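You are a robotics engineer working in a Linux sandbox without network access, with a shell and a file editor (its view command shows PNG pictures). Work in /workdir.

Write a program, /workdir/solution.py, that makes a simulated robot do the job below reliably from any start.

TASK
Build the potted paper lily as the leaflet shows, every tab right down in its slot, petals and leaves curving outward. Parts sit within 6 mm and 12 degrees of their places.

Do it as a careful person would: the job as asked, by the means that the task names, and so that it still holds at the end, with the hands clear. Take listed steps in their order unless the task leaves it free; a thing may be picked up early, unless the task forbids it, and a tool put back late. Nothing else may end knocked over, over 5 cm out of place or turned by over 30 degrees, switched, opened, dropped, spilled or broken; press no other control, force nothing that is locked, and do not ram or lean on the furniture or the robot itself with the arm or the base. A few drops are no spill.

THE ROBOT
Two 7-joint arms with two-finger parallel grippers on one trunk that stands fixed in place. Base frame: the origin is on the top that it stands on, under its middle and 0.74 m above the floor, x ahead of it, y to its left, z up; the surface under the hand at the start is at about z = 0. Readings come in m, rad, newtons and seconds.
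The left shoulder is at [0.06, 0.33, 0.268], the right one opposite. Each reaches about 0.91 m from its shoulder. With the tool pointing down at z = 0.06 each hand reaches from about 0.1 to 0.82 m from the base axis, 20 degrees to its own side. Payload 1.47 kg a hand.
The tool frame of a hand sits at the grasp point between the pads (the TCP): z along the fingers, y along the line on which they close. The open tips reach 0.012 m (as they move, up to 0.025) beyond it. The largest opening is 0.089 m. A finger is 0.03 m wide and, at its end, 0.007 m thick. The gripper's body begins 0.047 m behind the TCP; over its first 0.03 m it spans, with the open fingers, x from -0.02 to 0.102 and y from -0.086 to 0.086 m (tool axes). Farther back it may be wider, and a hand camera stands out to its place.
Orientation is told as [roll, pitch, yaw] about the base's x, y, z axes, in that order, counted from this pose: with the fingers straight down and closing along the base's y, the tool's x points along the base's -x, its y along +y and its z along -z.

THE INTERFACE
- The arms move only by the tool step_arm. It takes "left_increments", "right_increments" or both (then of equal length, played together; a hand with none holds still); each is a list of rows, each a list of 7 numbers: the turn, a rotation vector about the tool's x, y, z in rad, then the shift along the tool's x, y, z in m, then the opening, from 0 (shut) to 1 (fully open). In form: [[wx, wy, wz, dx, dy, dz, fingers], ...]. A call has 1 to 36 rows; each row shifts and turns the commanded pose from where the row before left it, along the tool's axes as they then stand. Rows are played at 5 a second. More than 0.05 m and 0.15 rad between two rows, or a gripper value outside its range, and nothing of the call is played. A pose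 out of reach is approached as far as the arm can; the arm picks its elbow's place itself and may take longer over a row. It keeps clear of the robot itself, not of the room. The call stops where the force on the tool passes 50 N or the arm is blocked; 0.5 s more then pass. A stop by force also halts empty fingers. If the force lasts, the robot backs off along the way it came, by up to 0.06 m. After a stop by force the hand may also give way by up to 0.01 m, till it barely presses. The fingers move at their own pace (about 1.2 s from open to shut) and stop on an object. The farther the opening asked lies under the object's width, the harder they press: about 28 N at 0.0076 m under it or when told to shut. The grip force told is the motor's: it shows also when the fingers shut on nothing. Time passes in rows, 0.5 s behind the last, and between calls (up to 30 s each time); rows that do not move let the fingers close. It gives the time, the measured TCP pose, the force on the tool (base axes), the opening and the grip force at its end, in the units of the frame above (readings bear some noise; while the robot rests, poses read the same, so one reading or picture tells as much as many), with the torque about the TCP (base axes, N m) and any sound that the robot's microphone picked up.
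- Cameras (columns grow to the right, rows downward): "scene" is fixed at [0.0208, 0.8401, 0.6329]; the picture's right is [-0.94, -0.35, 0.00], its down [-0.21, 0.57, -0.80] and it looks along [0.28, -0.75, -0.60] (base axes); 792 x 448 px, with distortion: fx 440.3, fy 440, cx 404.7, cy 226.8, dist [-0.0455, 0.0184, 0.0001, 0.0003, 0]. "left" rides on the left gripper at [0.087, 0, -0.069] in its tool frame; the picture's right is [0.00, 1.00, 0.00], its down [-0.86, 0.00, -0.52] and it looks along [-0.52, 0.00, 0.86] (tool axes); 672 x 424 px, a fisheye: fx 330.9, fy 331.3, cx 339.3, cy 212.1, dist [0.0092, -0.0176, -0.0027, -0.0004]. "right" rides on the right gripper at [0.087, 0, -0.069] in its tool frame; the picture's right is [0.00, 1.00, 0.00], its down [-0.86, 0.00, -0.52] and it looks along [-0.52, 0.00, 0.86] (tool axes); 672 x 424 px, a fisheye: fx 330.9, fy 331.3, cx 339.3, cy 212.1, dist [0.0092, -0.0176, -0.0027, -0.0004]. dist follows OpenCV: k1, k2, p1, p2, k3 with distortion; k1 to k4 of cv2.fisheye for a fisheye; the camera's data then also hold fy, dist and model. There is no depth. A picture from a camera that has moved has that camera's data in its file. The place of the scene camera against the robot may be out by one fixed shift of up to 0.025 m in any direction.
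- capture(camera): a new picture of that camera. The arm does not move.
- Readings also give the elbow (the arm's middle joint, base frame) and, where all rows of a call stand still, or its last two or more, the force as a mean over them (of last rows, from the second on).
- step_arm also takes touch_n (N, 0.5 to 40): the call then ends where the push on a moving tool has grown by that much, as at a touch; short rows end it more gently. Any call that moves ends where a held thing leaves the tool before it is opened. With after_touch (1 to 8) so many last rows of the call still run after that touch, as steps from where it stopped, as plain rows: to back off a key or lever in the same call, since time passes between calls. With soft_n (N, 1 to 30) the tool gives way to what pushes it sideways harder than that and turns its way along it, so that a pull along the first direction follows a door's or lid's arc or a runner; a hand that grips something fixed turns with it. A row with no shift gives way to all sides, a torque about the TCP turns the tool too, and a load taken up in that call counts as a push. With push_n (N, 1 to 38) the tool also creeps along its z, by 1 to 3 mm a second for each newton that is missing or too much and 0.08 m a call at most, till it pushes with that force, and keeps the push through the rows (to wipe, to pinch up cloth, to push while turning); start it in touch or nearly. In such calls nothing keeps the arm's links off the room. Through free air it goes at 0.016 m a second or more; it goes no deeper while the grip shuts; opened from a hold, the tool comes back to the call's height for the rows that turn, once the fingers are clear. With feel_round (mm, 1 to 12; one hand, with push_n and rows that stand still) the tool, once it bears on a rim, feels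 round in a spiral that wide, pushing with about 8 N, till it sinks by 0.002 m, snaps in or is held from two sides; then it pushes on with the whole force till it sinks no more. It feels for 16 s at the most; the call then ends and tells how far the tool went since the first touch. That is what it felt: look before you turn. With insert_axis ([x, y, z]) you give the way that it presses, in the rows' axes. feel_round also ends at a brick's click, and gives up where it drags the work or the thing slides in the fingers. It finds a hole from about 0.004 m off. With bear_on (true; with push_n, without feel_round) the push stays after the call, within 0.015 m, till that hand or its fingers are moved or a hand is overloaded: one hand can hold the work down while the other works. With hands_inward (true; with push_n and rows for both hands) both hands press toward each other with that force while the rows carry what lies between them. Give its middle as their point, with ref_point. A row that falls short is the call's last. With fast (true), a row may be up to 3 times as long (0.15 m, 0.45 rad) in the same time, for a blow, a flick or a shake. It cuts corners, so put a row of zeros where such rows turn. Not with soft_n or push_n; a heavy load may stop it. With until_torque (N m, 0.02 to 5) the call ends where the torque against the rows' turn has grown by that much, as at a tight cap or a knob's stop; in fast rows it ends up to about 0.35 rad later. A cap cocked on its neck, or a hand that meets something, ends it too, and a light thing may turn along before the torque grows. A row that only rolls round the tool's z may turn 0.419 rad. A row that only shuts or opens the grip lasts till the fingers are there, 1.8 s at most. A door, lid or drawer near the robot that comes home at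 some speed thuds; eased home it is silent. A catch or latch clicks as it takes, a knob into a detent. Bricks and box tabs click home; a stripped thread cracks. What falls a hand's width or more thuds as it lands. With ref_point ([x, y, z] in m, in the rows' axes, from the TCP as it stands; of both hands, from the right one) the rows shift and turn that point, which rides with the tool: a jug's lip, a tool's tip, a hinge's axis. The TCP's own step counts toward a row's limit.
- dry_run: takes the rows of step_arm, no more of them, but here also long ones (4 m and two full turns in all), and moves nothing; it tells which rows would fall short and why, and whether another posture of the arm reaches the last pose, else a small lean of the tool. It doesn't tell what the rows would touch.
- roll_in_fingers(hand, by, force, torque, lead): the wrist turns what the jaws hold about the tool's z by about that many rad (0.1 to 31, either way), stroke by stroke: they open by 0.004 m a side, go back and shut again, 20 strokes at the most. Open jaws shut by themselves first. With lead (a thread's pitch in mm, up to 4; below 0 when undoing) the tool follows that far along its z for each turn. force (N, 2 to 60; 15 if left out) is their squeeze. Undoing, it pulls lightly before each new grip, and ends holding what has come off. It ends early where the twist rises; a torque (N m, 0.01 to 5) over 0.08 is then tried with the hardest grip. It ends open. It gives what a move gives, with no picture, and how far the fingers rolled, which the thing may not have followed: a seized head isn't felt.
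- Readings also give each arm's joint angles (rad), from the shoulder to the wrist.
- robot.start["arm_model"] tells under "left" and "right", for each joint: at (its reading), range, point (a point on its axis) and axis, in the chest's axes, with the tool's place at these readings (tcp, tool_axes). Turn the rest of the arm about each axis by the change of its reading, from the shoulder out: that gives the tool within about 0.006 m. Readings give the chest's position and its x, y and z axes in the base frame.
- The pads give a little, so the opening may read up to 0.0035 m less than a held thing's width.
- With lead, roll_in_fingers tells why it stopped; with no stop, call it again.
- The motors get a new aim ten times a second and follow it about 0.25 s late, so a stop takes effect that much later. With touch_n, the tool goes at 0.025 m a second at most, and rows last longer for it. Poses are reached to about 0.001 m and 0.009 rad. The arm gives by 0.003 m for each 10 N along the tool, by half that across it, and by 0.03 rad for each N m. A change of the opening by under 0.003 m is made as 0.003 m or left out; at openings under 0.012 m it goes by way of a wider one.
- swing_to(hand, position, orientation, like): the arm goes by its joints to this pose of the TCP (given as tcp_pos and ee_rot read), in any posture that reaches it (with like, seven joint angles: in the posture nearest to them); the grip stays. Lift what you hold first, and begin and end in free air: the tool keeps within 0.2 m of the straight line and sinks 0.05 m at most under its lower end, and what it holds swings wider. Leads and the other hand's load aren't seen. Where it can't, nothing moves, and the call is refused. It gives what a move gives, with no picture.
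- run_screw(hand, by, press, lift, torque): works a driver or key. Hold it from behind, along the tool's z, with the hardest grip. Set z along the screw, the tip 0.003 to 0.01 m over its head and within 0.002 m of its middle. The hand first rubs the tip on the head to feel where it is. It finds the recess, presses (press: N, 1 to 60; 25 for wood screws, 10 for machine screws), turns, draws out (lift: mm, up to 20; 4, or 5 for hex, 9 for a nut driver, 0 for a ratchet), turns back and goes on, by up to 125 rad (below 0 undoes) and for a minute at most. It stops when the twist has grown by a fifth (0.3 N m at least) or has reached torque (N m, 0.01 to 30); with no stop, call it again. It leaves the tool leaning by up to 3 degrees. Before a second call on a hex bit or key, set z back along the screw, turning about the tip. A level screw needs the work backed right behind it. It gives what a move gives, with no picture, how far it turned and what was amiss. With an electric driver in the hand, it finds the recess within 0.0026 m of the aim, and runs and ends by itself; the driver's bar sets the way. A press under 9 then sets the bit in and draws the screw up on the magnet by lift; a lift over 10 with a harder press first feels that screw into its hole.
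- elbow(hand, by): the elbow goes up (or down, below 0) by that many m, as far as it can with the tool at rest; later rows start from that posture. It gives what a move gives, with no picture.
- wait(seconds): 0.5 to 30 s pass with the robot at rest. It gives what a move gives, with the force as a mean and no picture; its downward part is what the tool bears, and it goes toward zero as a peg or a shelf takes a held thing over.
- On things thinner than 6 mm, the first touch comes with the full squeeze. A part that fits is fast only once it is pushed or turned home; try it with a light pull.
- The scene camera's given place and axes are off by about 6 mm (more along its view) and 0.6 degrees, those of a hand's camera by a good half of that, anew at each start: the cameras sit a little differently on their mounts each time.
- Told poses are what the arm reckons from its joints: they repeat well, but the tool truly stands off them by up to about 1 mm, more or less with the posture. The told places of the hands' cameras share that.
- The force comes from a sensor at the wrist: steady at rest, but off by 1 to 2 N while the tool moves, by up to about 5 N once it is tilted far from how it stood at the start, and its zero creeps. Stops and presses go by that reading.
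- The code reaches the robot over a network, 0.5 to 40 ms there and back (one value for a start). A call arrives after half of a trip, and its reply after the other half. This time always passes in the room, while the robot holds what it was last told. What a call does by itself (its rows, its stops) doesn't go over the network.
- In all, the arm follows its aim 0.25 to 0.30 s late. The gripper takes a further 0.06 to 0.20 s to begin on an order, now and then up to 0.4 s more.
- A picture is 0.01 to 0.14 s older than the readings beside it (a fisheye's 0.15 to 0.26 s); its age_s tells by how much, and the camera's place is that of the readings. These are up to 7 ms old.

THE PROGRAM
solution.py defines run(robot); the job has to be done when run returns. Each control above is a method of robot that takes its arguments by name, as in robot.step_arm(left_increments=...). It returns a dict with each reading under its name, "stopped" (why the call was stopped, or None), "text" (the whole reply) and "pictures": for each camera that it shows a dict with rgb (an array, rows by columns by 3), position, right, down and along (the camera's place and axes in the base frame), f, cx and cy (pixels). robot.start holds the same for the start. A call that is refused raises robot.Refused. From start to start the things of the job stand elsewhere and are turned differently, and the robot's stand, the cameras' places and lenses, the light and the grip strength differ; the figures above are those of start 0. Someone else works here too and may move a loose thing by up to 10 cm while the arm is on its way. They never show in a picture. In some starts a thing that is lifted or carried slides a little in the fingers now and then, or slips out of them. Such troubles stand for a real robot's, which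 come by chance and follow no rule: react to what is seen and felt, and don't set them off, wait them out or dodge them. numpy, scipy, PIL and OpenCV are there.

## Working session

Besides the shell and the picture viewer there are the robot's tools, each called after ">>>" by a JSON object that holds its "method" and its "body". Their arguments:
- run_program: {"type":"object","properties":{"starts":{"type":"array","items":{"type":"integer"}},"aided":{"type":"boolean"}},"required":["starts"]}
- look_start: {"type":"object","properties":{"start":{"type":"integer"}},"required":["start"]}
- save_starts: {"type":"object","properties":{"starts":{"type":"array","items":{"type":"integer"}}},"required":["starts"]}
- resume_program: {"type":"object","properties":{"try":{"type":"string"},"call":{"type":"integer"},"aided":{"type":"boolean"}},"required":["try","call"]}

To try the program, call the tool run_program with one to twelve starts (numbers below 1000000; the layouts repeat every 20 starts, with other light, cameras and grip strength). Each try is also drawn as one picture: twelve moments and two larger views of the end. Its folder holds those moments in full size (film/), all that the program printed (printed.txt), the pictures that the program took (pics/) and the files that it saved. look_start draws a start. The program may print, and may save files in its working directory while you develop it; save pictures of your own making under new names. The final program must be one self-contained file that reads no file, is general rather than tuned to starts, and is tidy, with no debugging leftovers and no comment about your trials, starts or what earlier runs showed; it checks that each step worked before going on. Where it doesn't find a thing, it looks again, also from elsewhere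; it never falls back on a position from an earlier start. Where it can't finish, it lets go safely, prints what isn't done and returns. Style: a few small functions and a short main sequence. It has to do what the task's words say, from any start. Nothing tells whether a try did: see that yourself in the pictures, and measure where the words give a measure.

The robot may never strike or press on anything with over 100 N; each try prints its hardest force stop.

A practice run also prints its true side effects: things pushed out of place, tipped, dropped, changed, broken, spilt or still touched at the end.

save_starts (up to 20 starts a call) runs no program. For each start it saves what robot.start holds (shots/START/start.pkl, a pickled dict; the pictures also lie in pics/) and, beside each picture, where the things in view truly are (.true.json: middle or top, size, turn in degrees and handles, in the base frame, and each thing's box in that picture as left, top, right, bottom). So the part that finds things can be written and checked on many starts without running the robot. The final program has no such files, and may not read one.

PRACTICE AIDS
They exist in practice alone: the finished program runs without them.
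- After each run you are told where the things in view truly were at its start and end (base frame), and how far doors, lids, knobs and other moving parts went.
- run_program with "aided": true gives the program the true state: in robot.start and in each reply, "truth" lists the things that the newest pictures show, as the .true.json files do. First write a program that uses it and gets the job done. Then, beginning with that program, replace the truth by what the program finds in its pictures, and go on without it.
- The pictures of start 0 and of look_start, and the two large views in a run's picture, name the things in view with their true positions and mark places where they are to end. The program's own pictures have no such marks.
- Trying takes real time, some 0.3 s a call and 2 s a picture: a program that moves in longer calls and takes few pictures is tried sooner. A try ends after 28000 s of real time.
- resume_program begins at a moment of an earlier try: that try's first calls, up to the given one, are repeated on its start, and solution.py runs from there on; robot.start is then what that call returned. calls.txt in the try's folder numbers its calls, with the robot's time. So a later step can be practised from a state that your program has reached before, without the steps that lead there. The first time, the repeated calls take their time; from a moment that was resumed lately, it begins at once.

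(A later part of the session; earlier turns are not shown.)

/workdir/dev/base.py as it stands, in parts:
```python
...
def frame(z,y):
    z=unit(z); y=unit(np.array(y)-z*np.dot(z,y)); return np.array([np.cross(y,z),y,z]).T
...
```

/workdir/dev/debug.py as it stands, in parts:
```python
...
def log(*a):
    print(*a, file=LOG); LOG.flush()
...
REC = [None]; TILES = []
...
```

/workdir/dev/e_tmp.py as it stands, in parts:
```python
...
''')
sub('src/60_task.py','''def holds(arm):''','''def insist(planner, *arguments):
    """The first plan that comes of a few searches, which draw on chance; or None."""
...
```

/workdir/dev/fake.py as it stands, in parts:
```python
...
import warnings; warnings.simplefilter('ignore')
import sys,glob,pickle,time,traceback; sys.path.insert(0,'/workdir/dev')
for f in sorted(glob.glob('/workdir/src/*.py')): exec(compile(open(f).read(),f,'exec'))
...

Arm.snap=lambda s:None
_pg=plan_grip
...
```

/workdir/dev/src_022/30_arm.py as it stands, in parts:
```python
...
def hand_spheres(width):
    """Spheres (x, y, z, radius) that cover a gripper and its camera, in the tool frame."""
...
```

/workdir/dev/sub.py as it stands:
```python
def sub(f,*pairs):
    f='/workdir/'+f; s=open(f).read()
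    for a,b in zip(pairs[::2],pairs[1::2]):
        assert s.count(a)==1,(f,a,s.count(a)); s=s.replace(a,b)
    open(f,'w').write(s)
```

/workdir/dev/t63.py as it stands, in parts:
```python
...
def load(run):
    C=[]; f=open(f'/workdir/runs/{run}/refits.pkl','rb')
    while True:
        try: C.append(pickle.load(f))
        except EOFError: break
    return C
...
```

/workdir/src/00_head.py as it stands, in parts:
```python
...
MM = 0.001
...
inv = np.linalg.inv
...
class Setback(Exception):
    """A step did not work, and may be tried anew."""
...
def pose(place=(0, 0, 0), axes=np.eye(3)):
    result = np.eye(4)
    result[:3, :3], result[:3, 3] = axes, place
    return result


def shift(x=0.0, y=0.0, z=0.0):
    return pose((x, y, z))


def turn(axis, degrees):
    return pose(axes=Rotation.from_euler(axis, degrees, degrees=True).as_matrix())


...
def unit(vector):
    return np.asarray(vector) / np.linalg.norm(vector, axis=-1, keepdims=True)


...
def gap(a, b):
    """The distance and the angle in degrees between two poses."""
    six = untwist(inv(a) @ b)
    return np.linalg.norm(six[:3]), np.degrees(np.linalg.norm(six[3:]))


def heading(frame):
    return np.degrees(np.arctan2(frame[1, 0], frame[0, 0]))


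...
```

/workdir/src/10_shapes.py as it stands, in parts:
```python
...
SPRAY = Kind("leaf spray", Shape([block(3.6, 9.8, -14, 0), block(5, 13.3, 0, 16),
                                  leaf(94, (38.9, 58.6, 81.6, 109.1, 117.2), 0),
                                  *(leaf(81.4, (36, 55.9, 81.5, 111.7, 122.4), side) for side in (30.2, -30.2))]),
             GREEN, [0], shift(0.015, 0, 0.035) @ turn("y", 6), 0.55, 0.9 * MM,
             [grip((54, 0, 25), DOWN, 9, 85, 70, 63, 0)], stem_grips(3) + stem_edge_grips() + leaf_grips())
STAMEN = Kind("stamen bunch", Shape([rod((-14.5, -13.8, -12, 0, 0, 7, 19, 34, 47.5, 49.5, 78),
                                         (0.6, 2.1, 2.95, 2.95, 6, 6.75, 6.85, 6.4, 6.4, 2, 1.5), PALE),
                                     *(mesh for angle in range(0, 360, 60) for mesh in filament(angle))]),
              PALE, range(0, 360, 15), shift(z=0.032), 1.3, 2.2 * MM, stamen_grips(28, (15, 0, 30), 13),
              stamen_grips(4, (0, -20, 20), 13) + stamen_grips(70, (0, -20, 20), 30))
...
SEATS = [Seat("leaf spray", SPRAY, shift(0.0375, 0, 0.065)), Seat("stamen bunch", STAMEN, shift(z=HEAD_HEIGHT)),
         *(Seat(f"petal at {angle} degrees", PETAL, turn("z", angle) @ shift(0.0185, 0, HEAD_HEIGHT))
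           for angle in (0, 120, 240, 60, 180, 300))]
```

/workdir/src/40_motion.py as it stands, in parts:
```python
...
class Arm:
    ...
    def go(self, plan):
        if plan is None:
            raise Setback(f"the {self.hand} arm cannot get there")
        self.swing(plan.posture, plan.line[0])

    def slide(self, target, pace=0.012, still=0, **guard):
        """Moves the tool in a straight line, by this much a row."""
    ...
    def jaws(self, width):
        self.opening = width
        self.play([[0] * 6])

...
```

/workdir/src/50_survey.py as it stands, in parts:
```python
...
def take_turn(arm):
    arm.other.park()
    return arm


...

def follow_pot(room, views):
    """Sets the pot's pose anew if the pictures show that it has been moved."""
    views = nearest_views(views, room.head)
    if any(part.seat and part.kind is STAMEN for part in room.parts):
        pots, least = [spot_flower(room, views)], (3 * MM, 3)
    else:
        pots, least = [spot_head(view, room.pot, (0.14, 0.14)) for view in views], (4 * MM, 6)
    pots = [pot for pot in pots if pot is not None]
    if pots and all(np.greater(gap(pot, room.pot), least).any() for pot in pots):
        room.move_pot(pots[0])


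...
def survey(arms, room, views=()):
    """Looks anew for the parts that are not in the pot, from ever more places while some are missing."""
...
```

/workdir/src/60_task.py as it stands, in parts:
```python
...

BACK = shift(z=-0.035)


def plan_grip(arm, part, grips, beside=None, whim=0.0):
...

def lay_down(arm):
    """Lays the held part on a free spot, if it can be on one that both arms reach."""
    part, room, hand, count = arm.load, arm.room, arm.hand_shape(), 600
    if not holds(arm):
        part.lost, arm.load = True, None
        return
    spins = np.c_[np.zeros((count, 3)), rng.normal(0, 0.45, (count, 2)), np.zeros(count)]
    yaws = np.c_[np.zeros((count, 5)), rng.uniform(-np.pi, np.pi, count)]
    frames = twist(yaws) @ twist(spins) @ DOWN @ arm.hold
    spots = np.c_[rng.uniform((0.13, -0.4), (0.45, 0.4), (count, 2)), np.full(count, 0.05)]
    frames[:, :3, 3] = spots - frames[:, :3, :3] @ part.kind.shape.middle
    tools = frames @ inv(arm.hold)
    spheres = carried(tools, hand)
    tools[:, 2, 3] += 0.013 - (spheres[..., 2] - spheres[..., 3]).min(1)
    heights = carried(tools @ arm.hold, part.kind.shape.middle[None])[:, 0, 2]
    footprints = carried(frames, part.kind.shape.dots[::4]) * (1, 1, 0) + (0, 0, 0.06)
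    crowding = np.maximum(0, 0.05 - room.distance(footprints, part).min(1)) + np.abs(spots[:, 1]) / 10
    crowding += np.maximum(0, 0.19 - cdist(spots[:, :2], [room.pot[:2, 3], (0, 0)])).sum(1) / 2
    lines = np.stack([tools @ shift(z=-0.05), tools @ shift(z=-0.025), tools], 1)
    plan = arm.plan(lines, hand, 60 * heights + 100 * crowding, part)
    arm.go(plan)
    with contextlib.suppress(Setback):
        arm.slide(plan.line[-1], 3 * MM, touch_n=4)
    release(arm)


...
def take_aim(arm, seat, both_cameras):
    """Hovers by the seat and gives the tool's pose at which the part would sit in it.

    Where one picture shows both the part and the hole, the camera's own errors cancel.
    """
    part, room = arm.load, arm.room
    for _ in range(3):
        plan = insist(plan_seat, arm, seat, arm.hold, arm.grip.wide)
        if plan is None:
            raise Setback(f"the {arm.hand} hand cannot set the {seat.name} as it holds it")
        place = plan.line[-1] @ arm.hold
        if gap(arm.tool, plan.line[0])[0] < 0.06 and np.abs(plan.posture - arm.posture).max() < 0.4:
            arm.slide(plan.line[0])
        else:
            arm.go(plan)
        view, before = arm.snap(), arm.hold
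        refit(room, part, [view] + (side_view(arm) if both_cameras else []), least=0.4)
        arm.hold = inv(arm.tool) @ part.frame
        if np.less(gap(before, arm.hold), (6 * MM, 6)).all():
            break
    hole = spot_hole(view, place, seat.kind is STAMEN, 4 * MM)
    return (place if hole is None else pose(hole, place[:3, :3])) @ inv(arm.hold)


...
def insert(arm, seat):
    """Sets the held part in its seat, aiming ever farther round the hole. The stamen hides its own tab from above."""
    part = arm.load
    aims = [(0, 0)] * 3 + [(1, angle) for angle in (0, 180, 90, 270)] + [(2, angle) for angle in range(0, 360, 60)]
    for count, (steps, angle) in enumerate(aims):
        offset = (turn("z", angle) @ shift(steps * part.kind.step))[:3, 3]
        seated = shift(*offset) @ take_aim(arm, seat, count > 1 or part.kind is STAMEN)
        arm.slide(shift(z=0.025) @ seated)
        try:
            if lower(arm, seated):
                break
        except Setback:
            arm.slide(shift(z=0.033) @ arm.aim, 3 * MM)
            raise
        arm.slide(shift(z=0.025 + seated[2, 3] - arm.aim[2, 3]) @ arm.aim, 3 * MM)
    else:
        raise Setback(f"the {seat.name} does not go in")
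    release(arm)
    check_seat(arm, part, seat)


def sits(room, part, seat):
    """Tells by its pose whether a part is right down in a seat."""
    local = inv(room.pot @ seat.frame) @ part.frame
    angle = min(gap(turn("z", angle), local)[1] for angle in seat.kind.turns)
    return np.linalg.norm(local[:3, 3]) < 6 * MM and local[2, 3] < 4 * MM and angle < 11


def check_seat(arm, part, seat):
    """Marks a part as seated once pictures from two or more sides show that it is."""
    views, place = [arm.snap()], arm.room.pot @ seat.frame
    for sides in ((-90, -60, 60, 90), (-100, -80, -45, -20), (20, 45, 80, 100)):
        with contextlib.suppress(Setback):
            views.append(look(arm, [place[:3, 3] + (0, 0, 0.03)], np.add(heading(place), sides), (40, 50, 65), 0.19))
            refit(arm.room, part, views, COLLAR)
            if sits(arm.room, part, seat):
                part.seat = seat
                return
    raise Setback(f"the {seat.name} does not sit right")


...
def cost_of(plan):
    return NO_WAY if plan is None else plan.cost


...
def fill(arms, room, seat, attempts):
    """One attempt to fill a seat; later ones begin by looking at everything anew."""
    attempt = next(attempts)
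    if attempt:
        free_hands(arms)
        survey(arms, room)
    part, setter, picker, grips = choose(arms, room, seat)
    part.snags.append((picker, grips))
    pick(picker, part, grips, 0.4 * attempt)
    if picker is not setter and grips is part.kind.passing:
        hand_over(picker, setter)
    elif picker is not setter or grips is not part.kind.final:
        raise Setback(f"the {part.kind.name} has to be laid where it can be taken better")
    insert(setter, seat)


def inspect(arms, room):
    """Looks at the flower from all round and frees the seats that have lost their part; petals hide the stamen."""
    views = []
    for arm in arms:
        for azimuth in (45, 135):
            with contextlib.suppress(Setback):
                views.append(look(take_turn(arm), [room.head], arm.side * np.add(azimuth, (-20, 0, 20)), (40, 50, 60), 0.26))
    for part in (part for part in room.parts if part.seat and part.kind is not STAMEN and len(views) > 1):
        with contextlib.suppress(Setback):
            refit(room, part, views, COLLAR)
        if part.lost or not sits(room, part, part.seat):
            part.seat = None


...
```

```bash
cd /workdir/dev; cat > /tmp/e7.py <<'E'
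import sys,re; sys.path.insert(0,'/workdir/dev')
from sub import sub
sub('src/60_task.py',
'''BACK = shift(z=-0.035)
''','''BACK = shift(z=-0.035)
SPRAY_STANDING = np.array([-0.43, 0, 0.9])
''',
'''    """Lays the held part on a free spot, if it can be on one that both arms reach."""
''','''    """Lays the held part on a free spot, best on one that both arms reach; the leaf spray best on its tab and tips."""
''',
'''    lines = np.stack([tools @ shift(z=-0.05), tools @ shift(z=-0.025), tools], 1)
    plan = arm.plan(lines, hand, 60 * heights + 100 * crowding, part)
''','''    toppling = 1 - frames[:, 2, :3] @ SPRAY_STANDING if part.kind is SPRAY else 0
    lines = np.stack([tools @ shift(z=-0.05), tools @ shift(z=-0.025), tools], 1)
    plan = arm.plan(lines, hand, 60 * heights + 100 * crowding + 10 * toppling, part)
''',
'''    """Hovers by the seat and gives the tool's pose at which the part would sit in it.
''','''    """Hovers by the seat; gives the tool's pose at which the part would sit in it, and whether the hole was seen.
''',
'''    return (place if hole is None else pose(hole, place[:3, :3])) @ inv(arm.hold)
''','''    return (place if hole is None else pose(hole, place[:3, :3])) @ inv(arm.hold), hole is not None
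''',
'''        offset = (turn("z", angle) @ shift(steps * part.kind.step))[:3, 3]
        seated = shift(*offset) @ take_aim(arm, seat, count > 1 or part.kind is STAMEN)
''','''        seated, hole_seen = take_aim(arm, seat, count > 1 or part.kind is STAMEN)
        if count == 1 + 2 * (part.kind is STAMEN) and not hole_seen:
            raise Setback(f"the hole for the {seat.name} is not where it should be")
        seated = shift(*(turn("z", angle) @ shift(steps * part.kind.step))[:3, 3]) @ seated
''',
'''        survey(arms, room)
    part, setter''','''        survey(arms, room)
    for part in room.parts:
        if part.kind is seat.kind and sits(room, part, seat):
            return check_seat(take_turn(min(arms, key=lambda arm: -arm.side * room.pot[1, 3])), part, seat)
    part, setter''',
'''    for part in (part for part in room.parts if part.seat and part.kind is not STAMEN and len(views) > 1):
''','''    follow_pot(room, views)
    for part in (part for part in room.parts if part.seat and part.kind is not STAMEN and len(views) > 1):
''')
E
python3 /tmp/e7.py; sed -n '/^def insert/,/^def sits/p;/^def fill/,/^def inspect/p' ../src/60_task.py
```

```text
def insert(arm, seat):
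    """Sets the held part in its seat, aiming ever farther round the hole. The stamen hides its own tab from above."""
    part = arm.load
    aims = [(0, 0)] * 3 + [(1, angle) for angle in (0, 180, 90, 270)] + [(2, angle) for angle in range(0, 360, 60)]
    for count, (steps, angle) in enumerate(aims):
        seated, hole_seen = take_aim(arm, seat, count > 1 or part.kind is STAMEN)
        if count == 1 + 2 * (part.kind is STAMEN) and not hole_seen:
            raise Setback(f"the hole for the {seat.name} is not where it should be")
        seated = shift(*(turn("z", angle) @ shift(steps * part.kind.step))[:3, 3]) @ seated
        arm.slide(shift(z=0.025) @ seated)
        try:
            if lower(arm, seated):
                break
        except Setback:
            arm.slide(shift(z=0.033) @ arm.aim, 3 * MM)
            raise
        arm.slide(shift(z=0.025 + seated[2, 3] - arm.aim[2, 3]) @ arm.aim, 3 * MM)
    else:
        raise Setback(f"the {seat.name} does not go in")
    release(arm)
    check_seat(arm, part, seat)


def sits(room, part, seat):
def fill(arms, room, seat, attempts):
    """One attempt to fill a seat; later ones begin by looking at everything anew."""
    attempt = next(attempts)
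    if attempt:
        free_hands(arms)
        survey(arms, room)
    for part in room.parts:
        if part.kind is seat.kind and sits(room, part, seat):
            return check_seat(take_turn(min(arms, key=lambda arm: -arm.side * room.pot[1, 3])), part, seat)
    part, setter, picker, grips = choose(arms, room, seat)
    part.snags.append((picker, grips))
    pick(picker, part, grips, 0.4 * attempt)
    if picker is not setter and grips is part.kind.passing:
        hand_over(picker, setter)
    elif picker is not setter or grips is not part.kind.final:
        raise Setback(f"the {part.kind.name} has to be laid where it can be taken better")
    insert(setter, seat)


def inspect(arms, room):
```

```bash
cd /workdir/dev; cat > /tmp/e8.py <<'E'
import sys,re; sys.path.insert(0,'/workdir/dev')
from sub import sub
sub('src/60_task.py',
'if count == 1 + 2 * (part.kind is STAMEN) and not hole_seen:','if count > 1 and not hole_seen:',
'''            return check_seat(take_turn(min(arms, key=lambda arm: -arm.side * room.pot[1, 3])), part, seat)
''','''            part.seat = seat
            return
''')
sub('dev/debug.py','''def lay_down(arm):''','''_fp = follow_pot
def follow_pot(room, views):
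    b = room.pot; _fp(room, views); t = [t for t in REC[0].truth if 'pot' in t['name']]
    if room.pot is not b: log('!! SETBACK pot moved', np.round(gap(b, room.pot), 4), t and ((room.pot[:2, 3] - t[0]['centre'][:2]) * 1000).round(1), heading(room.pot), t and t[0]['yaw'])
def lay_down(arm):''')
E
python3 /tmp/e8.py
cat > trouble.py <<'E'
# ---- dev only: lays the spray in bad poses and shoves the pot, to practise the recovery
_ins, _lay2, _ch2, _stand = insert, lay_down, choose, SPRAY_STANDING
TROUBLE = {}
def trouble():
    if not TROUBLE:
        R = np.random.default_rng(int(abs(sum(REC[0].start['pictures']['scene']['position'])) * 1e6)); s = R.choice([-1, 1])
        TROUBLE.update(ups=[np.array([.46, .88 * s, .08]), np.array([.69, 0, -.72])][:R.integers(1, 3)], shove=int(R.integers(0, 8)), R=R); log('TROUBLE', TROUBLE)
    return TROUBLE
def insert(arm, seat):
    if seat.kind is SPRAY and trouble()['ups']: raise Setback('practice: lay the spray badly')
    _ins(arm, seat)
def lay_down(arm):
    global SPRAY_STANDING
    SPRAY_STANDING = 3 * trouble()['ups'].pop(0) if arm.load.kind is SPRAY and trouble()['ups'] else _stand
    p = arm.load; _lay2(arm); log('   up at release', p.frame[2, :3])
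def choose(arms, room, seat):
    if SEATS.index(seat) == trouble()['shove'] and not trouble()['ups']:
        trouble()['shove'] = -1; R = trouble()['R']; plans = []
        lines = [[shift(*room.pot[:2, 3], .045) @ turn('z', a) @ shift(r, .012) @ turn('y', -90 - e) @ turn('z', 180) for r in (.115, .1)] for a in range(0, 360, 15) for e in (25, 35, 45)]
        for arm in arms: plans.append(arm.plan(lines, hand_spheres(0.0), R.uniform(0, 2, len(lines))))
        k = int(np.argmin([cost_of(p) for p in plans])); arm = take_turn(arms[k]); arm.jaws(0.0); arm.go(plans[k]); a = arm.aim
        d = unit(np.r_[plans[k].line[1][:2, 3] - a[:2, 3], 0]); arm.slide(shift(*d * R.uniform(.05, .06)) @ a, 2 * MM); arm.slide(a); arm.jaws(.06); log('!! SETBACK practice shove')
    r = _ch2(arms, room, seat); log('   up', r[0].frame[2, :3]); return r
E
cd ..; dev/build.sh dev/debug.py dev/trouble.py; timeout 500 dev/all.sh 2 3 5 11 15 18
```

```text
1758 solution.py
== start 2|Trying again: the stamen bunch has to be laid where it can be taken better|   laid [0.42 0.08 0.03] [-0.19  0.98  0.05]|Traceback (most recent call last):|  File "/workdir/dev/fake.py", line 86, in <module>|    try: run(F)|         ~~~^^^|  File "/workdir/src/60_task.py", line 353, in run|    inspect(arms, room)|    ~~~~~~~^^^^^^^^^^^^|  File "/workdir/src/60_task.py", line 332, in inspect|    follow_pot(room, views)|    ~~~~~~~~~~^^^^^^^^^^^^^|  File "/workdir/src/50_survey.py", line 142, in follow_pot|
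== start 3|Traceback (most recent call last):|  File "/workdir/dev/fake.py", line 86, in <module>|    try: run(F)|         ~~~^^^|  File "/workdir/src/60_task.py", line 353, in run|    inspect(arms, room)|    ~~~~~~~^^^^^^^^^^^^|  File "/workdir/src/60_task.py", line 332, in inspect|    follow_pot(room, views)|    ~~~~~~~~~~^^^^^^^^^^^^^|  File "/workdir/src/50_survey.py", line 142, in follow_pot|    views = nearest_views(views, room.head)|  File "/workdir/src/50_survey.py", line 189, in nearest_views|
== start 5|   slide trouble [-1.78 -1.51  0.65  0.52  2.46  2.05 -2.11]|Trying again: the right hand cannot get at the petal|Traceback (most recent call last):|  File "/workdir/dev/fake.py", line 86, in <module>|    try: run(F)|         ~~~^^^|  File "/workdir/src/60_task.py", line 353, in run|    inspect(arms, room)|    ~~~~~~~^^^^^^^^^^^^|  File "/workdir/src/60_task.py", line 332, in inspect|    follow_pot(room, views)|    ~~~~~~~~~~^^^^^^^^^^^^^|  File "/workdir/src/50_survey.py", line 142, in follow_pot|
== start 11|Traceback (most recent call last):|  File "/workdir/dev/fake.py", line 86, in <module>|    try: run(F)|         ~~~^^^|  File "/workdir/src/60_task.py", line 353, in run|    inspect(arms, room)|    ~~~~~~~^^^^^^^^^^^^|  File "/workdir/src/60_task.py", line 332, in inspect|    follow_pot(room, views)|    ~~~~~~~~~~^^^^^^^^^^^^^|  File "/workdir/src/50_survey.py", line 142, in follow_pot|    views = nearest_views(views, room.head)|  File "/workdir/src/50_survey.py", line 189, in nearest_views|
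== start 15|Trying again: the petal has to be laid where it can be taken better|   laid [0.45 0.01 0.03] [0.26 0.97 0.05]|Trying again: the petal has to be laid where it can be taken better|   laid [ 0.43 -0.16  0.04] [ 0.37 -0.92  0.15]|Traceback (most recent call last):|  File "/workdir/dev/fake.py", line 86, in <module>|    try: run(F)|         ~~~^^^|  File "/workdir/src/60_task.py", line 353, in run|    inspect(arms, room)|    ~~~~~~~^^^^^^^^^^^^|  File "/workdir/src/60_task.py", line 332, in inspect|    follow_pot(room, views)|
== start 18|Traceback (most recent call last):|  File "/workdir/dev/fake.py", line 86, in <module>|    try: run(F)|         ~~~^^^|  File "/workdir/src/60_task.py", line 353, in run|    inspect(arms, room)|    ~~~~~~~^^^^^^^^^^^^|  File "/workdir/src/60_task.py", line 332, in inspect|    follow_pot(room, views)|    ~~~~~~~~~~^^^^^^^^^^^^^|  File "/workdir/src/50_survey.py", line 142, in follow_pot|    views = nearest_views(views, room.head)|  File "/workdir/src/50_survey.py", line 189, in nearest_views|
```

```bash
cd /workdir; sed -i 's/^Arm.snap=lambda s:None/Arm.snap=lambda s:None\ndef follow_pot(*a): pass/' dev/fake.py; cat dev/brief.sh; cp -r src dev/src_023
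```

```text
#!/bin/bash
grep "SETBACK\|chosen\|surveyed\|laid\|FAIL\|lowered False\|seat .*False\|hole None\|stopped" /workdir/runs/$1/log.txt | grep -v "^[0-9]* [0-9.]* s.*touch" | cut -c1-${2:-170}
```

>>> {"method": "run_program", "body": {"starts": [742,703,7,11,15,18], "aided": true}}

```text
start 742: the program ran to its end; ended at 1506 s after 922 calls; force stops 0; side effects: none; picture: runs/023_start742/film.png
truly, at the start (base frame, m): leaf spray middle [0.36, -0.266, 0.035], turned -90.0 degrees; stamen bunch middle [0.321, 0.12, 0.019], turned 95.0 degrees; lily petal middle [0.25, 0.085, 0.048], turned 0.0 degrees; lily petal middle [0.01, 0.169, 0.008], turned -37.0 degrees; lily petal middle [0.236, 0.321, 0.01], turned 83.0 degrees; lily petal middle [0.25, -0.235, 0.048], turned 0.0 degrees; lily petal middle [0.25, -0.305, 0.048], turned 0.0 degrees; lily petal middle [0.25, -0.375, 0.048], turned 0.0 degrees; lily pot middle [0.265, -0.075, 0.065], turned -90.0 degrees; lily leaflet middle [0.594, -0.045, 0.133], turned -91.0 degrees; lily project board middle [0.31, -0.075, 0.012], turned -90.0 degrees
truly, at the end (base frame, m): leaf spray middle [0.255, -0.162, 0.076], turned -88.0 degrees; stamen bunch middle [0.252, -0.083, 0.157], turned 152.0 degrees; lily petal middle [0.302, -0.053, 0.145], turned 32.0 degrees; lily petal middle [0.249, -0.025, 0.145], turned 92.0 degrees; lily petal middle [0.304, -0.111, 0.145], turned -28.0 degrees; lily petal middle [0.255, -0.142, 0.145], turned -88.0 degrees; lily petal middle [0.2, -0.056, 0.145], turned 152.0 degrees; lily petal middle [0.202, -0.115, 0.145], turned -148.0 degrees
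Trying again: practice: lay the spray badly
Trying again: the leaf spray meets nothing
Trying again: the leaf spray has to be laid where it can be taken better
Trying again: the leaf spray has to be laid where it can be taken better
Trying again: the leaf spray has to be laid where it can be taken better
Trying again: the petal has to be laid where it can be taken better
The lily is built.
real 1768 calls 922

start 703: the program ran to its end; ended at 1494 s after 880 calls; force stops 0; side effects: none; picture: runs/023_start703/film.png
truly, at the start (base frame, m): leaf spray middle [0.41, -0.016, 0.035], turned -90.0 degrees; stamen bunch middle [0.458, 0.181, 0.019], turned 101.0 degrees; lily petal middle [0.196, 0.257, 0.011], turned 86.0 degrees; lily petal middle [0.3, 0.405, 0.048], turned 0.0 degrees; lily petal middle [0.22, 0.56, 0.007], turned -70.0 degrees; lily petal middle [0.151, 0.007, 0.008], turned -41.0 degrees; lily petal middle [0.3, -0.055, 0.048], turned 0.0 degrees; lily petal middle [0.111, -0.169, 0.008], turned -12.0 degrees; lily leaflet middle [0.636, 0.162, 0.133], turned -87.0 degrees; lily pot middle [0.315, 0.175, 0.065], turned -90.0 degrees; lily project board middle [0.36, 0.175, 0.012], turned -90.0 degrees
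truly, at the end (base frame, m): leaf spray middle [0.305, 0.088, 0.076], turned -88.0 degrees; stamen bunch middle [0.302, 0.167, 0.157], turned 137.0 degrees; lily petal middle [0.25, 0.194, 0.145], turned 152.0 degrees; lily petal middle [0.304, 0.108, 0.145], turned -88.0 degrees; lily petal middle [0.252, 0.135, 0.145], turned -148.0 degrees; lily petal middle [0.352, 0.197, 0.145], turned 32.0 degrees; lily petal middle [0.3, 0.225, 0.145], turned 92.0 degrees; lily petal middle [0.354, 0.139, 0.145], turned -28.0 degrees
Trying again: practice: lay the spray badly
Trying again: practice: lay the spray badly
Trying again: the hole for the petal at 0 degrees is not where it should be
Trying again: the left arm stopped (left hand): the held thing left the tool; the commanded pose is now the measured one
Trying again: the petal slipped from the left hand
Trying again: the right arm is refused every way
The lily is built.
real 1736 calls 880

start 7: the program ran to its end; ended at 1710 s after 1028 calls; force stops 0; side effects: none; picture: runs/023_start7/film.png
truly, at the start (base frame, m): leaf spray middle [0.41, -0.216, 0.035], turned -90.0 degrees; stamen bunch middle [0.493, 0.069, 0.016], turned 10.0 degrees; lily petal middle [0.134, 0.152, 0.008], turned -79.0 degrees; lily petal middle [0.3, 0.205, 0.048], turned 0.0 degrees; lily petal middle [0.3, 0.275, 0.048], turned 0.0 degrees; lily petal middle [0.3, -0.185, 0.048], turned 0.0 degrees; lily petal middle [0.3, -0.255, 0.048], turned 0.0 degrees; lily petal middle [0.186, -0.358, 0.013], turned 4.0 degrees; lily pot middle [0.315, -0.025, 0.065], turned -90.0 degrees; lily project board middle [0.36, -0.025, 0.012], turned -90.0 degrees; lily leaflet middle [0.635, -0.025, 0.133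], turned -90.0 degrees
truly, at the end (base frame, m): leaf spray middle [0.505, -0.098, 0.03], turned -18.0 degrees; stamen bunch middle [0.493, 0.069, 0.016], turned 9.0 degrees; lily petal middle [0.134, 0.152, 0.008], turned -79.0 degrees; lily petal middle [0.3, 0.205, 0.048], turned 0.0 degrees; lily petal middle [0.3, -0.185, 0.048], turned 0.0 degrees; lily petal middle [0.3, -0.255, 0.048], turned 0.0 degrees; lily petal middle [0.186, -0.358, 0.013], turned 4.0 degrees
Trying again: practice: lay the spray badly
Trying again: the leaf spray is not where it should be
Trying again: the hole for the leaf spray is not where it should be
Trying again: the right arm stopped (right hand): the held thing left the tool; the commanded pose is now the measured one
Trying again: the leaf spray is not where it should be
Trying again: the leaf spray is not where it should be
Trying again: the leaf spray is not where it should be
Trying again: the leaf spray is not where it should be
Trying again: the leaf spray is not where it should be
Trying again: the leaf spray is not where it should be
Trying again: the leaf spray is not where it should be
Trying again: the leaf spray is not where it should be
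Trying again: the leaf spray is not where it should be
Trying again: the leaf spray is not where it should be
Trying again: the leaf spray is not where it should be
Giving up: the leaf spray is not where it should be
Not done: leaf spray, stamen bunch, petal at 0 degrees, petal at 120 degrees, petal at 240 degrees, petal at 60 degrees, petal at 180 degrees, petal at 300 degrees
real 1755 calls 1028

start 11: the program ran to its end; ended at 1337 s after 790 calls; force stops 0; side effects: none; picture: runs/023_start11/film.png
truly, at the start (base frame, m): leaf spray middle [0.41, -0.166, 0.035], turned -90.0 degrees; stamen bunch middle [0.488, -0.06, 0.019], turned -89.0 degrees; lily petal middle [0.19, 0.065, 0.015], turned 0.0 degrees; lily petal middle [0.3, 0.255, 0.048], turned 0.0 degrees; lily petal middle [0.219, 0.433, 0.032], turned -115.0 degrees; lily petal middle [0.203, -0.061, 0.019], turned -7.0 degrees; lily petal middle [0.3, -0.205, 0.048], turned 0.0 degrees; lily petal middle [0.212, -0.304, 0.008], turned -32.0 degrees; lily pot middle [0.315, 0.025, 0.065], turned -90.0 degrees; lily project board middle [0.36, 0.025, 0.012], turned -90.0 degrees; lily leaflet middle [0.644, -0.016, 0.133], turned -92.0 degrees
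truly, at the end (base frame, m): leaf spray middle [0.311, -0.062, 0.076], turned -88.0 degrees; stamen bunch middle [0.308, 0.016, 0.157], turned 135.0 degrees; lily petal middle [0.305, 0.075, 0.145], turned 92.0 degrees; lily petal middle [0.359, -0.011, 0.145], turned -28.0 degrees; lily petal middle [0.258, -0.015, 0.145], turned -148.0 degrees; lily petal middle [0.256, 0.043, 0.145], turned 152.0 degrees; lily petal middle [0.357, 0.047, 0.145], turned 32.0 degrees; lily petal middle [0.31, -0.042, 0.145], turned -88.0 degrees
Trying again: practice: lay the spray badly
Trying again: practice: lay the spray badly
Trying again: the right hand cannot get at the petal
Trying again: the hole for the petal at 300 degrees is not where it should be
The lily is built.
real 1601 calls 790

start 15: the program ran to its end; ended at 816 s after 471 calls; force stops 0; side effects: none; picture: runs/023_start15/film.png
truly, at the start (base frame, m): leaf spray middle [0.36, -0.266, 0.035], turned -90.0 degrees; stamen bunch middle [0.402, 0.058, 0.019], turned 2.0 degrees; lily petal middle [0.25, 0.085, 0.048], turned 0.0 degrees; lily petal middle [0.25, 0.155, 0.048], turned 0.0 degrees; lily petal middle [0.25, 0.225, 0.048], turned 0.0 degrees; lily petal middle [0.25, -0.235, 0.048], turned 0.0 degrees; lily petal middle [0.14, -0.163, 0.014], turned -99.0 degrees; lily petal middle [0.075, -0.46, 0.008], turned -18.0 degrees; lily leaflet middle [0.576, -0.065, 0.133], turned -89.0 degrees; lily pot middle [0.265, -0.075, 0.065], turned -90.0 degrees; lily project board middle [0.31, -0.075, 0.012], turned -90.0 degrees
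truly, at the end (base frame, m): leaf spray middle [0.369, 0.113, 0.017], turned 125.0 degrees; stamen bunch middle [0.402, 0.058, 0.019], turned 2.0 degrees; lily petal middle [0.25, 0.085, 0.048], turned 0.0 degrees; lily petal middle [0.25, 0.155, 0.048], turned 0.0 degrees; lily petal middle [0.25, 0.225, 0.048], turned 0.0 degrees; lily petal middle [0.25, -0.235, 0.048], turned 0.0 degrees; lily petal middle [0.14, -0.163, 0.014], turned -99.0 degrees; lily petal middle [0.075, -0.46, 0.008], turned -18.0 degrees
Trying again: practice: lay the spray badly
Trying again: the left hand cannot set the leaf spray as it holds it
Trying again: the leaf spray has to be laid where it can be taken better
Trying again: the leaf spray has to be laid where it can be taken better
Trying again: the leaf spray has to be laid where it can be taken better
Trying again: the leaf spray has to be laid where it can be taken better
Trying again: the right hand cannot get at the leaf spray
Trying again: the left hand cannot get at the leaf spray
Trying again: the left hand cannot get at the leaf spray
Trying again: the right hand cannot get at the leaf spray
Trying again: the right hand cannot get at the leaf spray
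Trying again: the left hand cannot get at the leaf spray
Trying again: the left hand cannot get at the leaf spray
Giving up: the right hand cannot get at the leaf spray
Not done: leaf spray, stamen bunch, petal at 0 degrees, petal at 120 degrees, petal at 240 degrees, petal at 60 degrees, petal at 180 degrees, petal at 300 degrees
real 940 calls 471

start 18: the program ran to its end; ended at 1423 s after 855 calls; force stops 0; side effects: none; picture: runs/023_start18/film.png
truly, at the start (base frame, m): leaf spray middle [0.41, -0.416, 0.035], turned -90.0 degrees; stamen bunch middle [0.427, -0.153, 0.019], turned 112.0 degrees; lily petal middle [0.157, -0.082, 0.008], turned -101.0 degrees; lily petal middle [0.3, 0.005, 0.048], turned 0.0 degrees; lily petal middle [0.216, 0.212, 0.008], turned -80.0 degrees; lily petal middle [0.3, -0.385, 0.048], turned 0.0 degrees; lily petal middle [0.3, -0.455, 0.048], turned 0.0 degrees; lily petal middle [0.148, -0.489, 0.008], turned -28.0 degrees; lily pot middle [0.315, -0.225, 0.065], turned -90.0 degrees; lily project board middle [0.36, -0.225, 0.012], turned -90.0 degrees; lily leaflet middle [0.636, -0.315, 0.133], turned -92.0 degrees
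truly, at the end (base frame, m): leaf spray middle [0.308, -0.309, 0.076], turned -88.0 degrees; stamen bunch middle [0.306, -0.231, 0.157], turned 77.0 degrees; lily petal middle [0.304, -0.172, 0.145], turned 92.0 degrees; lily petal middle [0.256, -0.262, 0.145], turned -148.0 degrees; lily petal middle [0.254, -0.203, 0.145], turned 152.0 degrees; lily petal middle [0.308, -0.29, 0.145], turned -88.0 degrees; lily petal middle [0.355, -0.257, 0.147], turned -28.0 degrees; lily petal middle [0.356, -0.2, 0.145], turned 32.0 degrees
Trying again: practice: lay the spray badly
Trying again: the leaf spray is not where it should be
Trying again: practice: lay the spray badly
Trying again: the hole for the petal at 240 degrees is not where it should be
Trying again: the left hand cannot get at the petal
The lily is built.
real 1590 calls 855
```

```bash
cd /workdir; for k in 15 742; do echo == $k; grep "SETBACK\|chosen leaf\|laid leaf\|FAIL\|   up\|grasped.*leaf\|refit.*leaf\|TROUBLE" runs/023_start$k/log.txt | cut -c1-170 | head -62; done
```

```text
== 15
TROUBLE {'ups': [array([ 0.46, -0.88,  0.08])], 'shove': 6, 'R': Generator(PCG64) at 0x7FE9F036F3E0}
chosen leaf spray [ 0.36  -0.252  0.05 ] set left pick left final
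   up [-0.067 -0.009  0.998]
   refit 0 close_in leaf spray [0.95 0.95] truth [ 0.1 -0.5 -0.9 -2.1] moved [ 1.2  0.3 -1.5] [ 0.3 -2.  -0. ] 
   grasped left leaf spray at [54.  0. 12.] w 0.0724
!! SETBACK practice: lay the spray badly
   laid leaf spray [0.367 0.303 0.054]
   up at release [ 0.707 -0.642  0.297]
chosen leaf spray [0.395 0.317 0.008] set left pick right passing
   up [ 0.28   0.024 -0.96 ]
   refit 2 close_in leaf spray [0.88 0.89] truth [ 0.7 -0.8 -2.2  0.4] moved [ 0.4  1.1 -2.1] [ 0.6 -3.8  1.4] 
   grasped right leaf spray at [0. 0. 4.] w 0.0076
   refit 4 close_in leaf spray [0.92 0.92] truth [-0.4 -0.4  1.7  3.1] moved [ 2.6 -0.8 -5.5] [ 0.7 -6.7  0.2] 
   grasped left leaf spray at [54.  0. 12.] w 0.0724
   refit 6 take_aim leaf spray [0.94] truth [ 0.4 -0.2 -0.9  0.4] moved [-0.7 -3.2  1.5] [-8.5 -1.6 -0.7] 
!! SETBACK the left hand cannot set the leaf spray as it holds it
   laid leaf spray [ 0.418 -0.022  0.046]
   up at release [-0.269 -0.295  0.917]
chosen leaf spray [ 0.41  -0.02   0.034] set right pick left others
   up [-0.431 -0.205  0.879]
   refit 7 close_in leaf spray [0.99 0.99] truth [-0.5  0.5 -0.8 -0.3] moved [-0.2 -1.1  2. ] [-1.1 -0.4  0.4] 
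   grasped left leaf spray at [-5.  0.  4.] w 0.0144
!! SETBACK the leaf spray has to be laid where it can be taken better
   laid leaf spray [ 0.432 -0.025  0.052]
   up at release [-0.609 -0.135  0.782]
chosen leaf spray [ 0.427 -0.029  0.029] set right pick right others
   up [-0.528 -0.003  0.849]
   refit 9 close_in leaf spray [0.87 0.81] [0.85 0.8 ] [0.86 0.81] truth [-1.  -1.3 -2.5 -0.1] moved [-0.3 -2.9  0.6] [-0.6 -1.  -0. ] 
   grasped right leaf spray at [-8.  0.  5.] w 0.014
!! SETBACK the leaf spray has to be laid where it can be taken better
   laid leaf spray [ 0.415 -0.026  0.041]
   up at release [-0.398 -0.305  0.865]
chosen leaf spray [ 0.42  -0.031  0.031] set right pick right others
   up [-0.537  0.     0.844]
   refit 11 close_in leaf spray [0.97 0.98] truth [-1.8 -1.  -0.9  1. ] moved [-2.2 -2.3  0.5] [-0.4 -0.5  0.6] 
   grasped right leaf spray at [-5.  0.  4.] w 0.014
!! SETBACK the leaf spray has to be laid where it can be taken better
   laid leaf spray [ 0.44  -0.026  0.048]
   up at release [-0.523  0.147  0.84 ]
chosen leaf spray [ 0.439 -0.02   0.035] set right pick right others
   up [-0.434  0.201  0.878]
   refit 13 close_in leaf spray [0.97 0.96] truth [-1.4 -0.2 -1.4 -0.5] moved [-1.6  1.4 -0.3] [ 0.4 -0.3  1.2] 
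   grasped right leaf spray at [-8.  0.  5.] w 0.0144
!! SETBACK the leaf spray has to be laid where it can be taken better
   laid leaf spray [0.374 0.104 0.043]
   up at release [-0.399 -0.06   0.915]
chosen leaf spray [0.373 0.109 0.034] set right pick right final
   up [-0.422  0.003  0.907]
!! SETBACK the right hand cannot get at the leaf spray
chosen leaf spray [0.373 0.109 0.034] set left pick left final
   up [-0.422  0.003  0.907]
!! SETBACK the left hand cannot get at the leaf spray
chosen leaf spray [0.373 0.109 0.034] set right pick left passing
   up [-0.422  0.003  0.907]
!! SETBACK the left hand cannot get at the leaf spray
chosen leaf spray [0.373 0.109 0.034] set left pick right passing
   up [-0.422  0.003  0.907]
!! SETBACK the right hand cannot get at the leaf spray
chosen leaf spray [0.373 0.109 0.034] set right pick right final
   up [-0.422  0.003  0.907]
!! SETBACK the right hand cannot get at the leaf spray
chosen leaf spray [0.373 0.109 0.034] set left pick left final
== 742
TROUBLE {'ups': [array([0.46, 0.88, 0.08])], 'shove': 5, 'R': Generator(PCG64) at 0x7F9418A933E0}
chosen leaf spray [ 0.361 -0.253  0.05 ] set right pick right final
   up [-0.065 -0.009  0.998]
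   refit 0 close_in leaf spray [0.94 0.94] truth [ 0.2 -0.   0.1 -1.9] moved [-0.3 -0.4 -1. ] [ 0.2 -1.7  0.4] 
   grasped right leaf spray at [54.  0. 12.] w 0.0723
!! SETBACK practice: lay the spray badly
   laid leaf spray [0.396 0.237 0.055]
   up at release [0.547 0.571 0.613]
chosen leaf spray [0.401 0.205 0.02 ] set left pick right passing
   up [ 0.215 -0.009 -0.977]
   refit 2 close_in leaf spray [0.94 0.97] truth [ 0.  -0.2 -0.2  0.3] moved [-1.4 -1.   0.2] [ 0.   0.3 -0. ] 
   grasped right leaf spray at [0. 0. 4.] w 0.0072
   refit 4 close_in leaf spray [0.88 0.9 ] truth [ 0.4 -2.   3.9  4.7] moved [ 4.8 -4.  -4.7] [ 0.1 -7.4  0.4] 
   grasped left leaf spray at [54.  0. 12.] w 0.0723
   refit 6 take_aim leaf spray [0.94] truth [-0.1 -1.1 -1.8 -1.2] moved [-2.2  0.9  3.6] [-0.   3.8 -0.4] 
!! SETBACK the leaf spray meets nothing
   laid leaf spray [ 0.416 -0.049  0.045]
   up at release [-0.366  0.056  0.929]
chosen leaf spray [ 0.416 -0.049  0.045] set right pick right others
   up [-0.366  0.056  0.929]
   refit 7 close_in leaf spray [0.98 0.99] truth [ 0.6  1.3  0.1 -0.4] moved [ 4.5  1.2 -4.4] [-2.7  4.1 -1.4] 
   grasped right leaf spray at [-8.  0.  5.] w 0.0141
!! SETBACK the leaf spray has to be laid where it can be taken better
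   laid leaf spray [ 0.435 -0.085  0.046]
   up at release [-0.51   0.278  0.814]
chosen leaf spray [ 0.432 -0.085  0.038] set right pick right others
   up [-0.43   0.221  0.876]
   refit 9 close_in leaf spray [0.98 0.98] truth [-0.2  1.4 -0.6  0.1] moved [ 0.1 -1.2 -0.4] [ 0.2  0.2 -0.4] 
   grasped right leaf spray at [-8.  0.  5.] w 0.0141
!! SETBACK the leaf spray has to be laid where it can be taken better
   laid leaf spray [0.419 0.008 0.043]
   up at release [-0.416  0.002  0.909]
chosen leaf spray [0.419 0.008 0.043] set right pick left others
   up [-0.416  0.002  0.909]
   refit 11 close_in leaf spray [0.99 0.97] truth [-0.5 -0.4 -1.1 -1. ] moved [ 5.2  0.1 -5.4] [ 0.   0.4 -0.4] 
   grasped left leaf spray at [-8.  0.  5.] w 0.0144
!! SETBACK the leaf spray has to be laid where it can be taken better
   laid leaf spray [0.431 0.064 0.043]
   up at release [-0.403  0.077  0.912]
chosen leaf spray [0.425 0.067 0.038] set right pick left passing
   up [-0.419  0.016  0.908]
   refit 13 close_in leaf spray [0.83] [0.86] [0.81] truth [ 0.2  3.5 -3.6 -1.3] moved [ 4.8 -0.7 -3.5] [-0.7 -0.2 -1.5] 
   grasped left leaf spray at [-1.  0.  8.] w 0.0168
   refit 14 close_in leaf spray [0.79 0.84] [0.79 0.82] [1.   0.96] truth [ 0.   1.1 -0.7 -0.3] moved [-6.1  0.2  1. ] [-0.2  0.6 -0. ] 
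   grasped right leaf spray at [54.  0. 12.] w 0.0723
   refit 16 take_aim leaf spray [0.93] truth [ 0.9  0.5 -0.1 -0.7] moved [-0.7 -0.   0.6] [0.2 0.3 0.5] 
   refit 17 take_aim leaf spray [0.88] truth [ 0.8 -0.  -0.  -0.8] moved [-1.1  0.4  4.6] [0.4 4.2 0.1] 
   refit 18 check_seat leaf spray [0.98 0.9 ] truth [ 0.2  0.5  0.3 -0.6] moved [-2.4 -0.4  6. ] [-0.1  3.5  0.1] 
   up [0.869 0.487 0.092]
   up [-0.078 -0.004  0.997]
   up [-0.095 -0.028  0.995]
   up [-0.075 -0.007  0.997]
!! SETBACK practice shove
   up [-0.192  0.951  0.244]
!! SETBACK the petal has to be laid where it can be taken better
   up at release [0.192 0.968 0.159]
!! SETBACK pot moved [0.016 2.338] [ 0.4 -0.1] -87.62287560874725 -88.0
   up [-0.336  0.912  0.236]
   up [-0.133  0.959  0.25 ]
   up [-0.076 -0.009  0.997]
   refit 89 inspect leaf spray [0.94 0.37 0.98 1.  ] truth [ 0.6  0.3  0.4 -0.3] moved [-0.2  0.2  0.2] [ 0.3  0.2 -0.2] 
```

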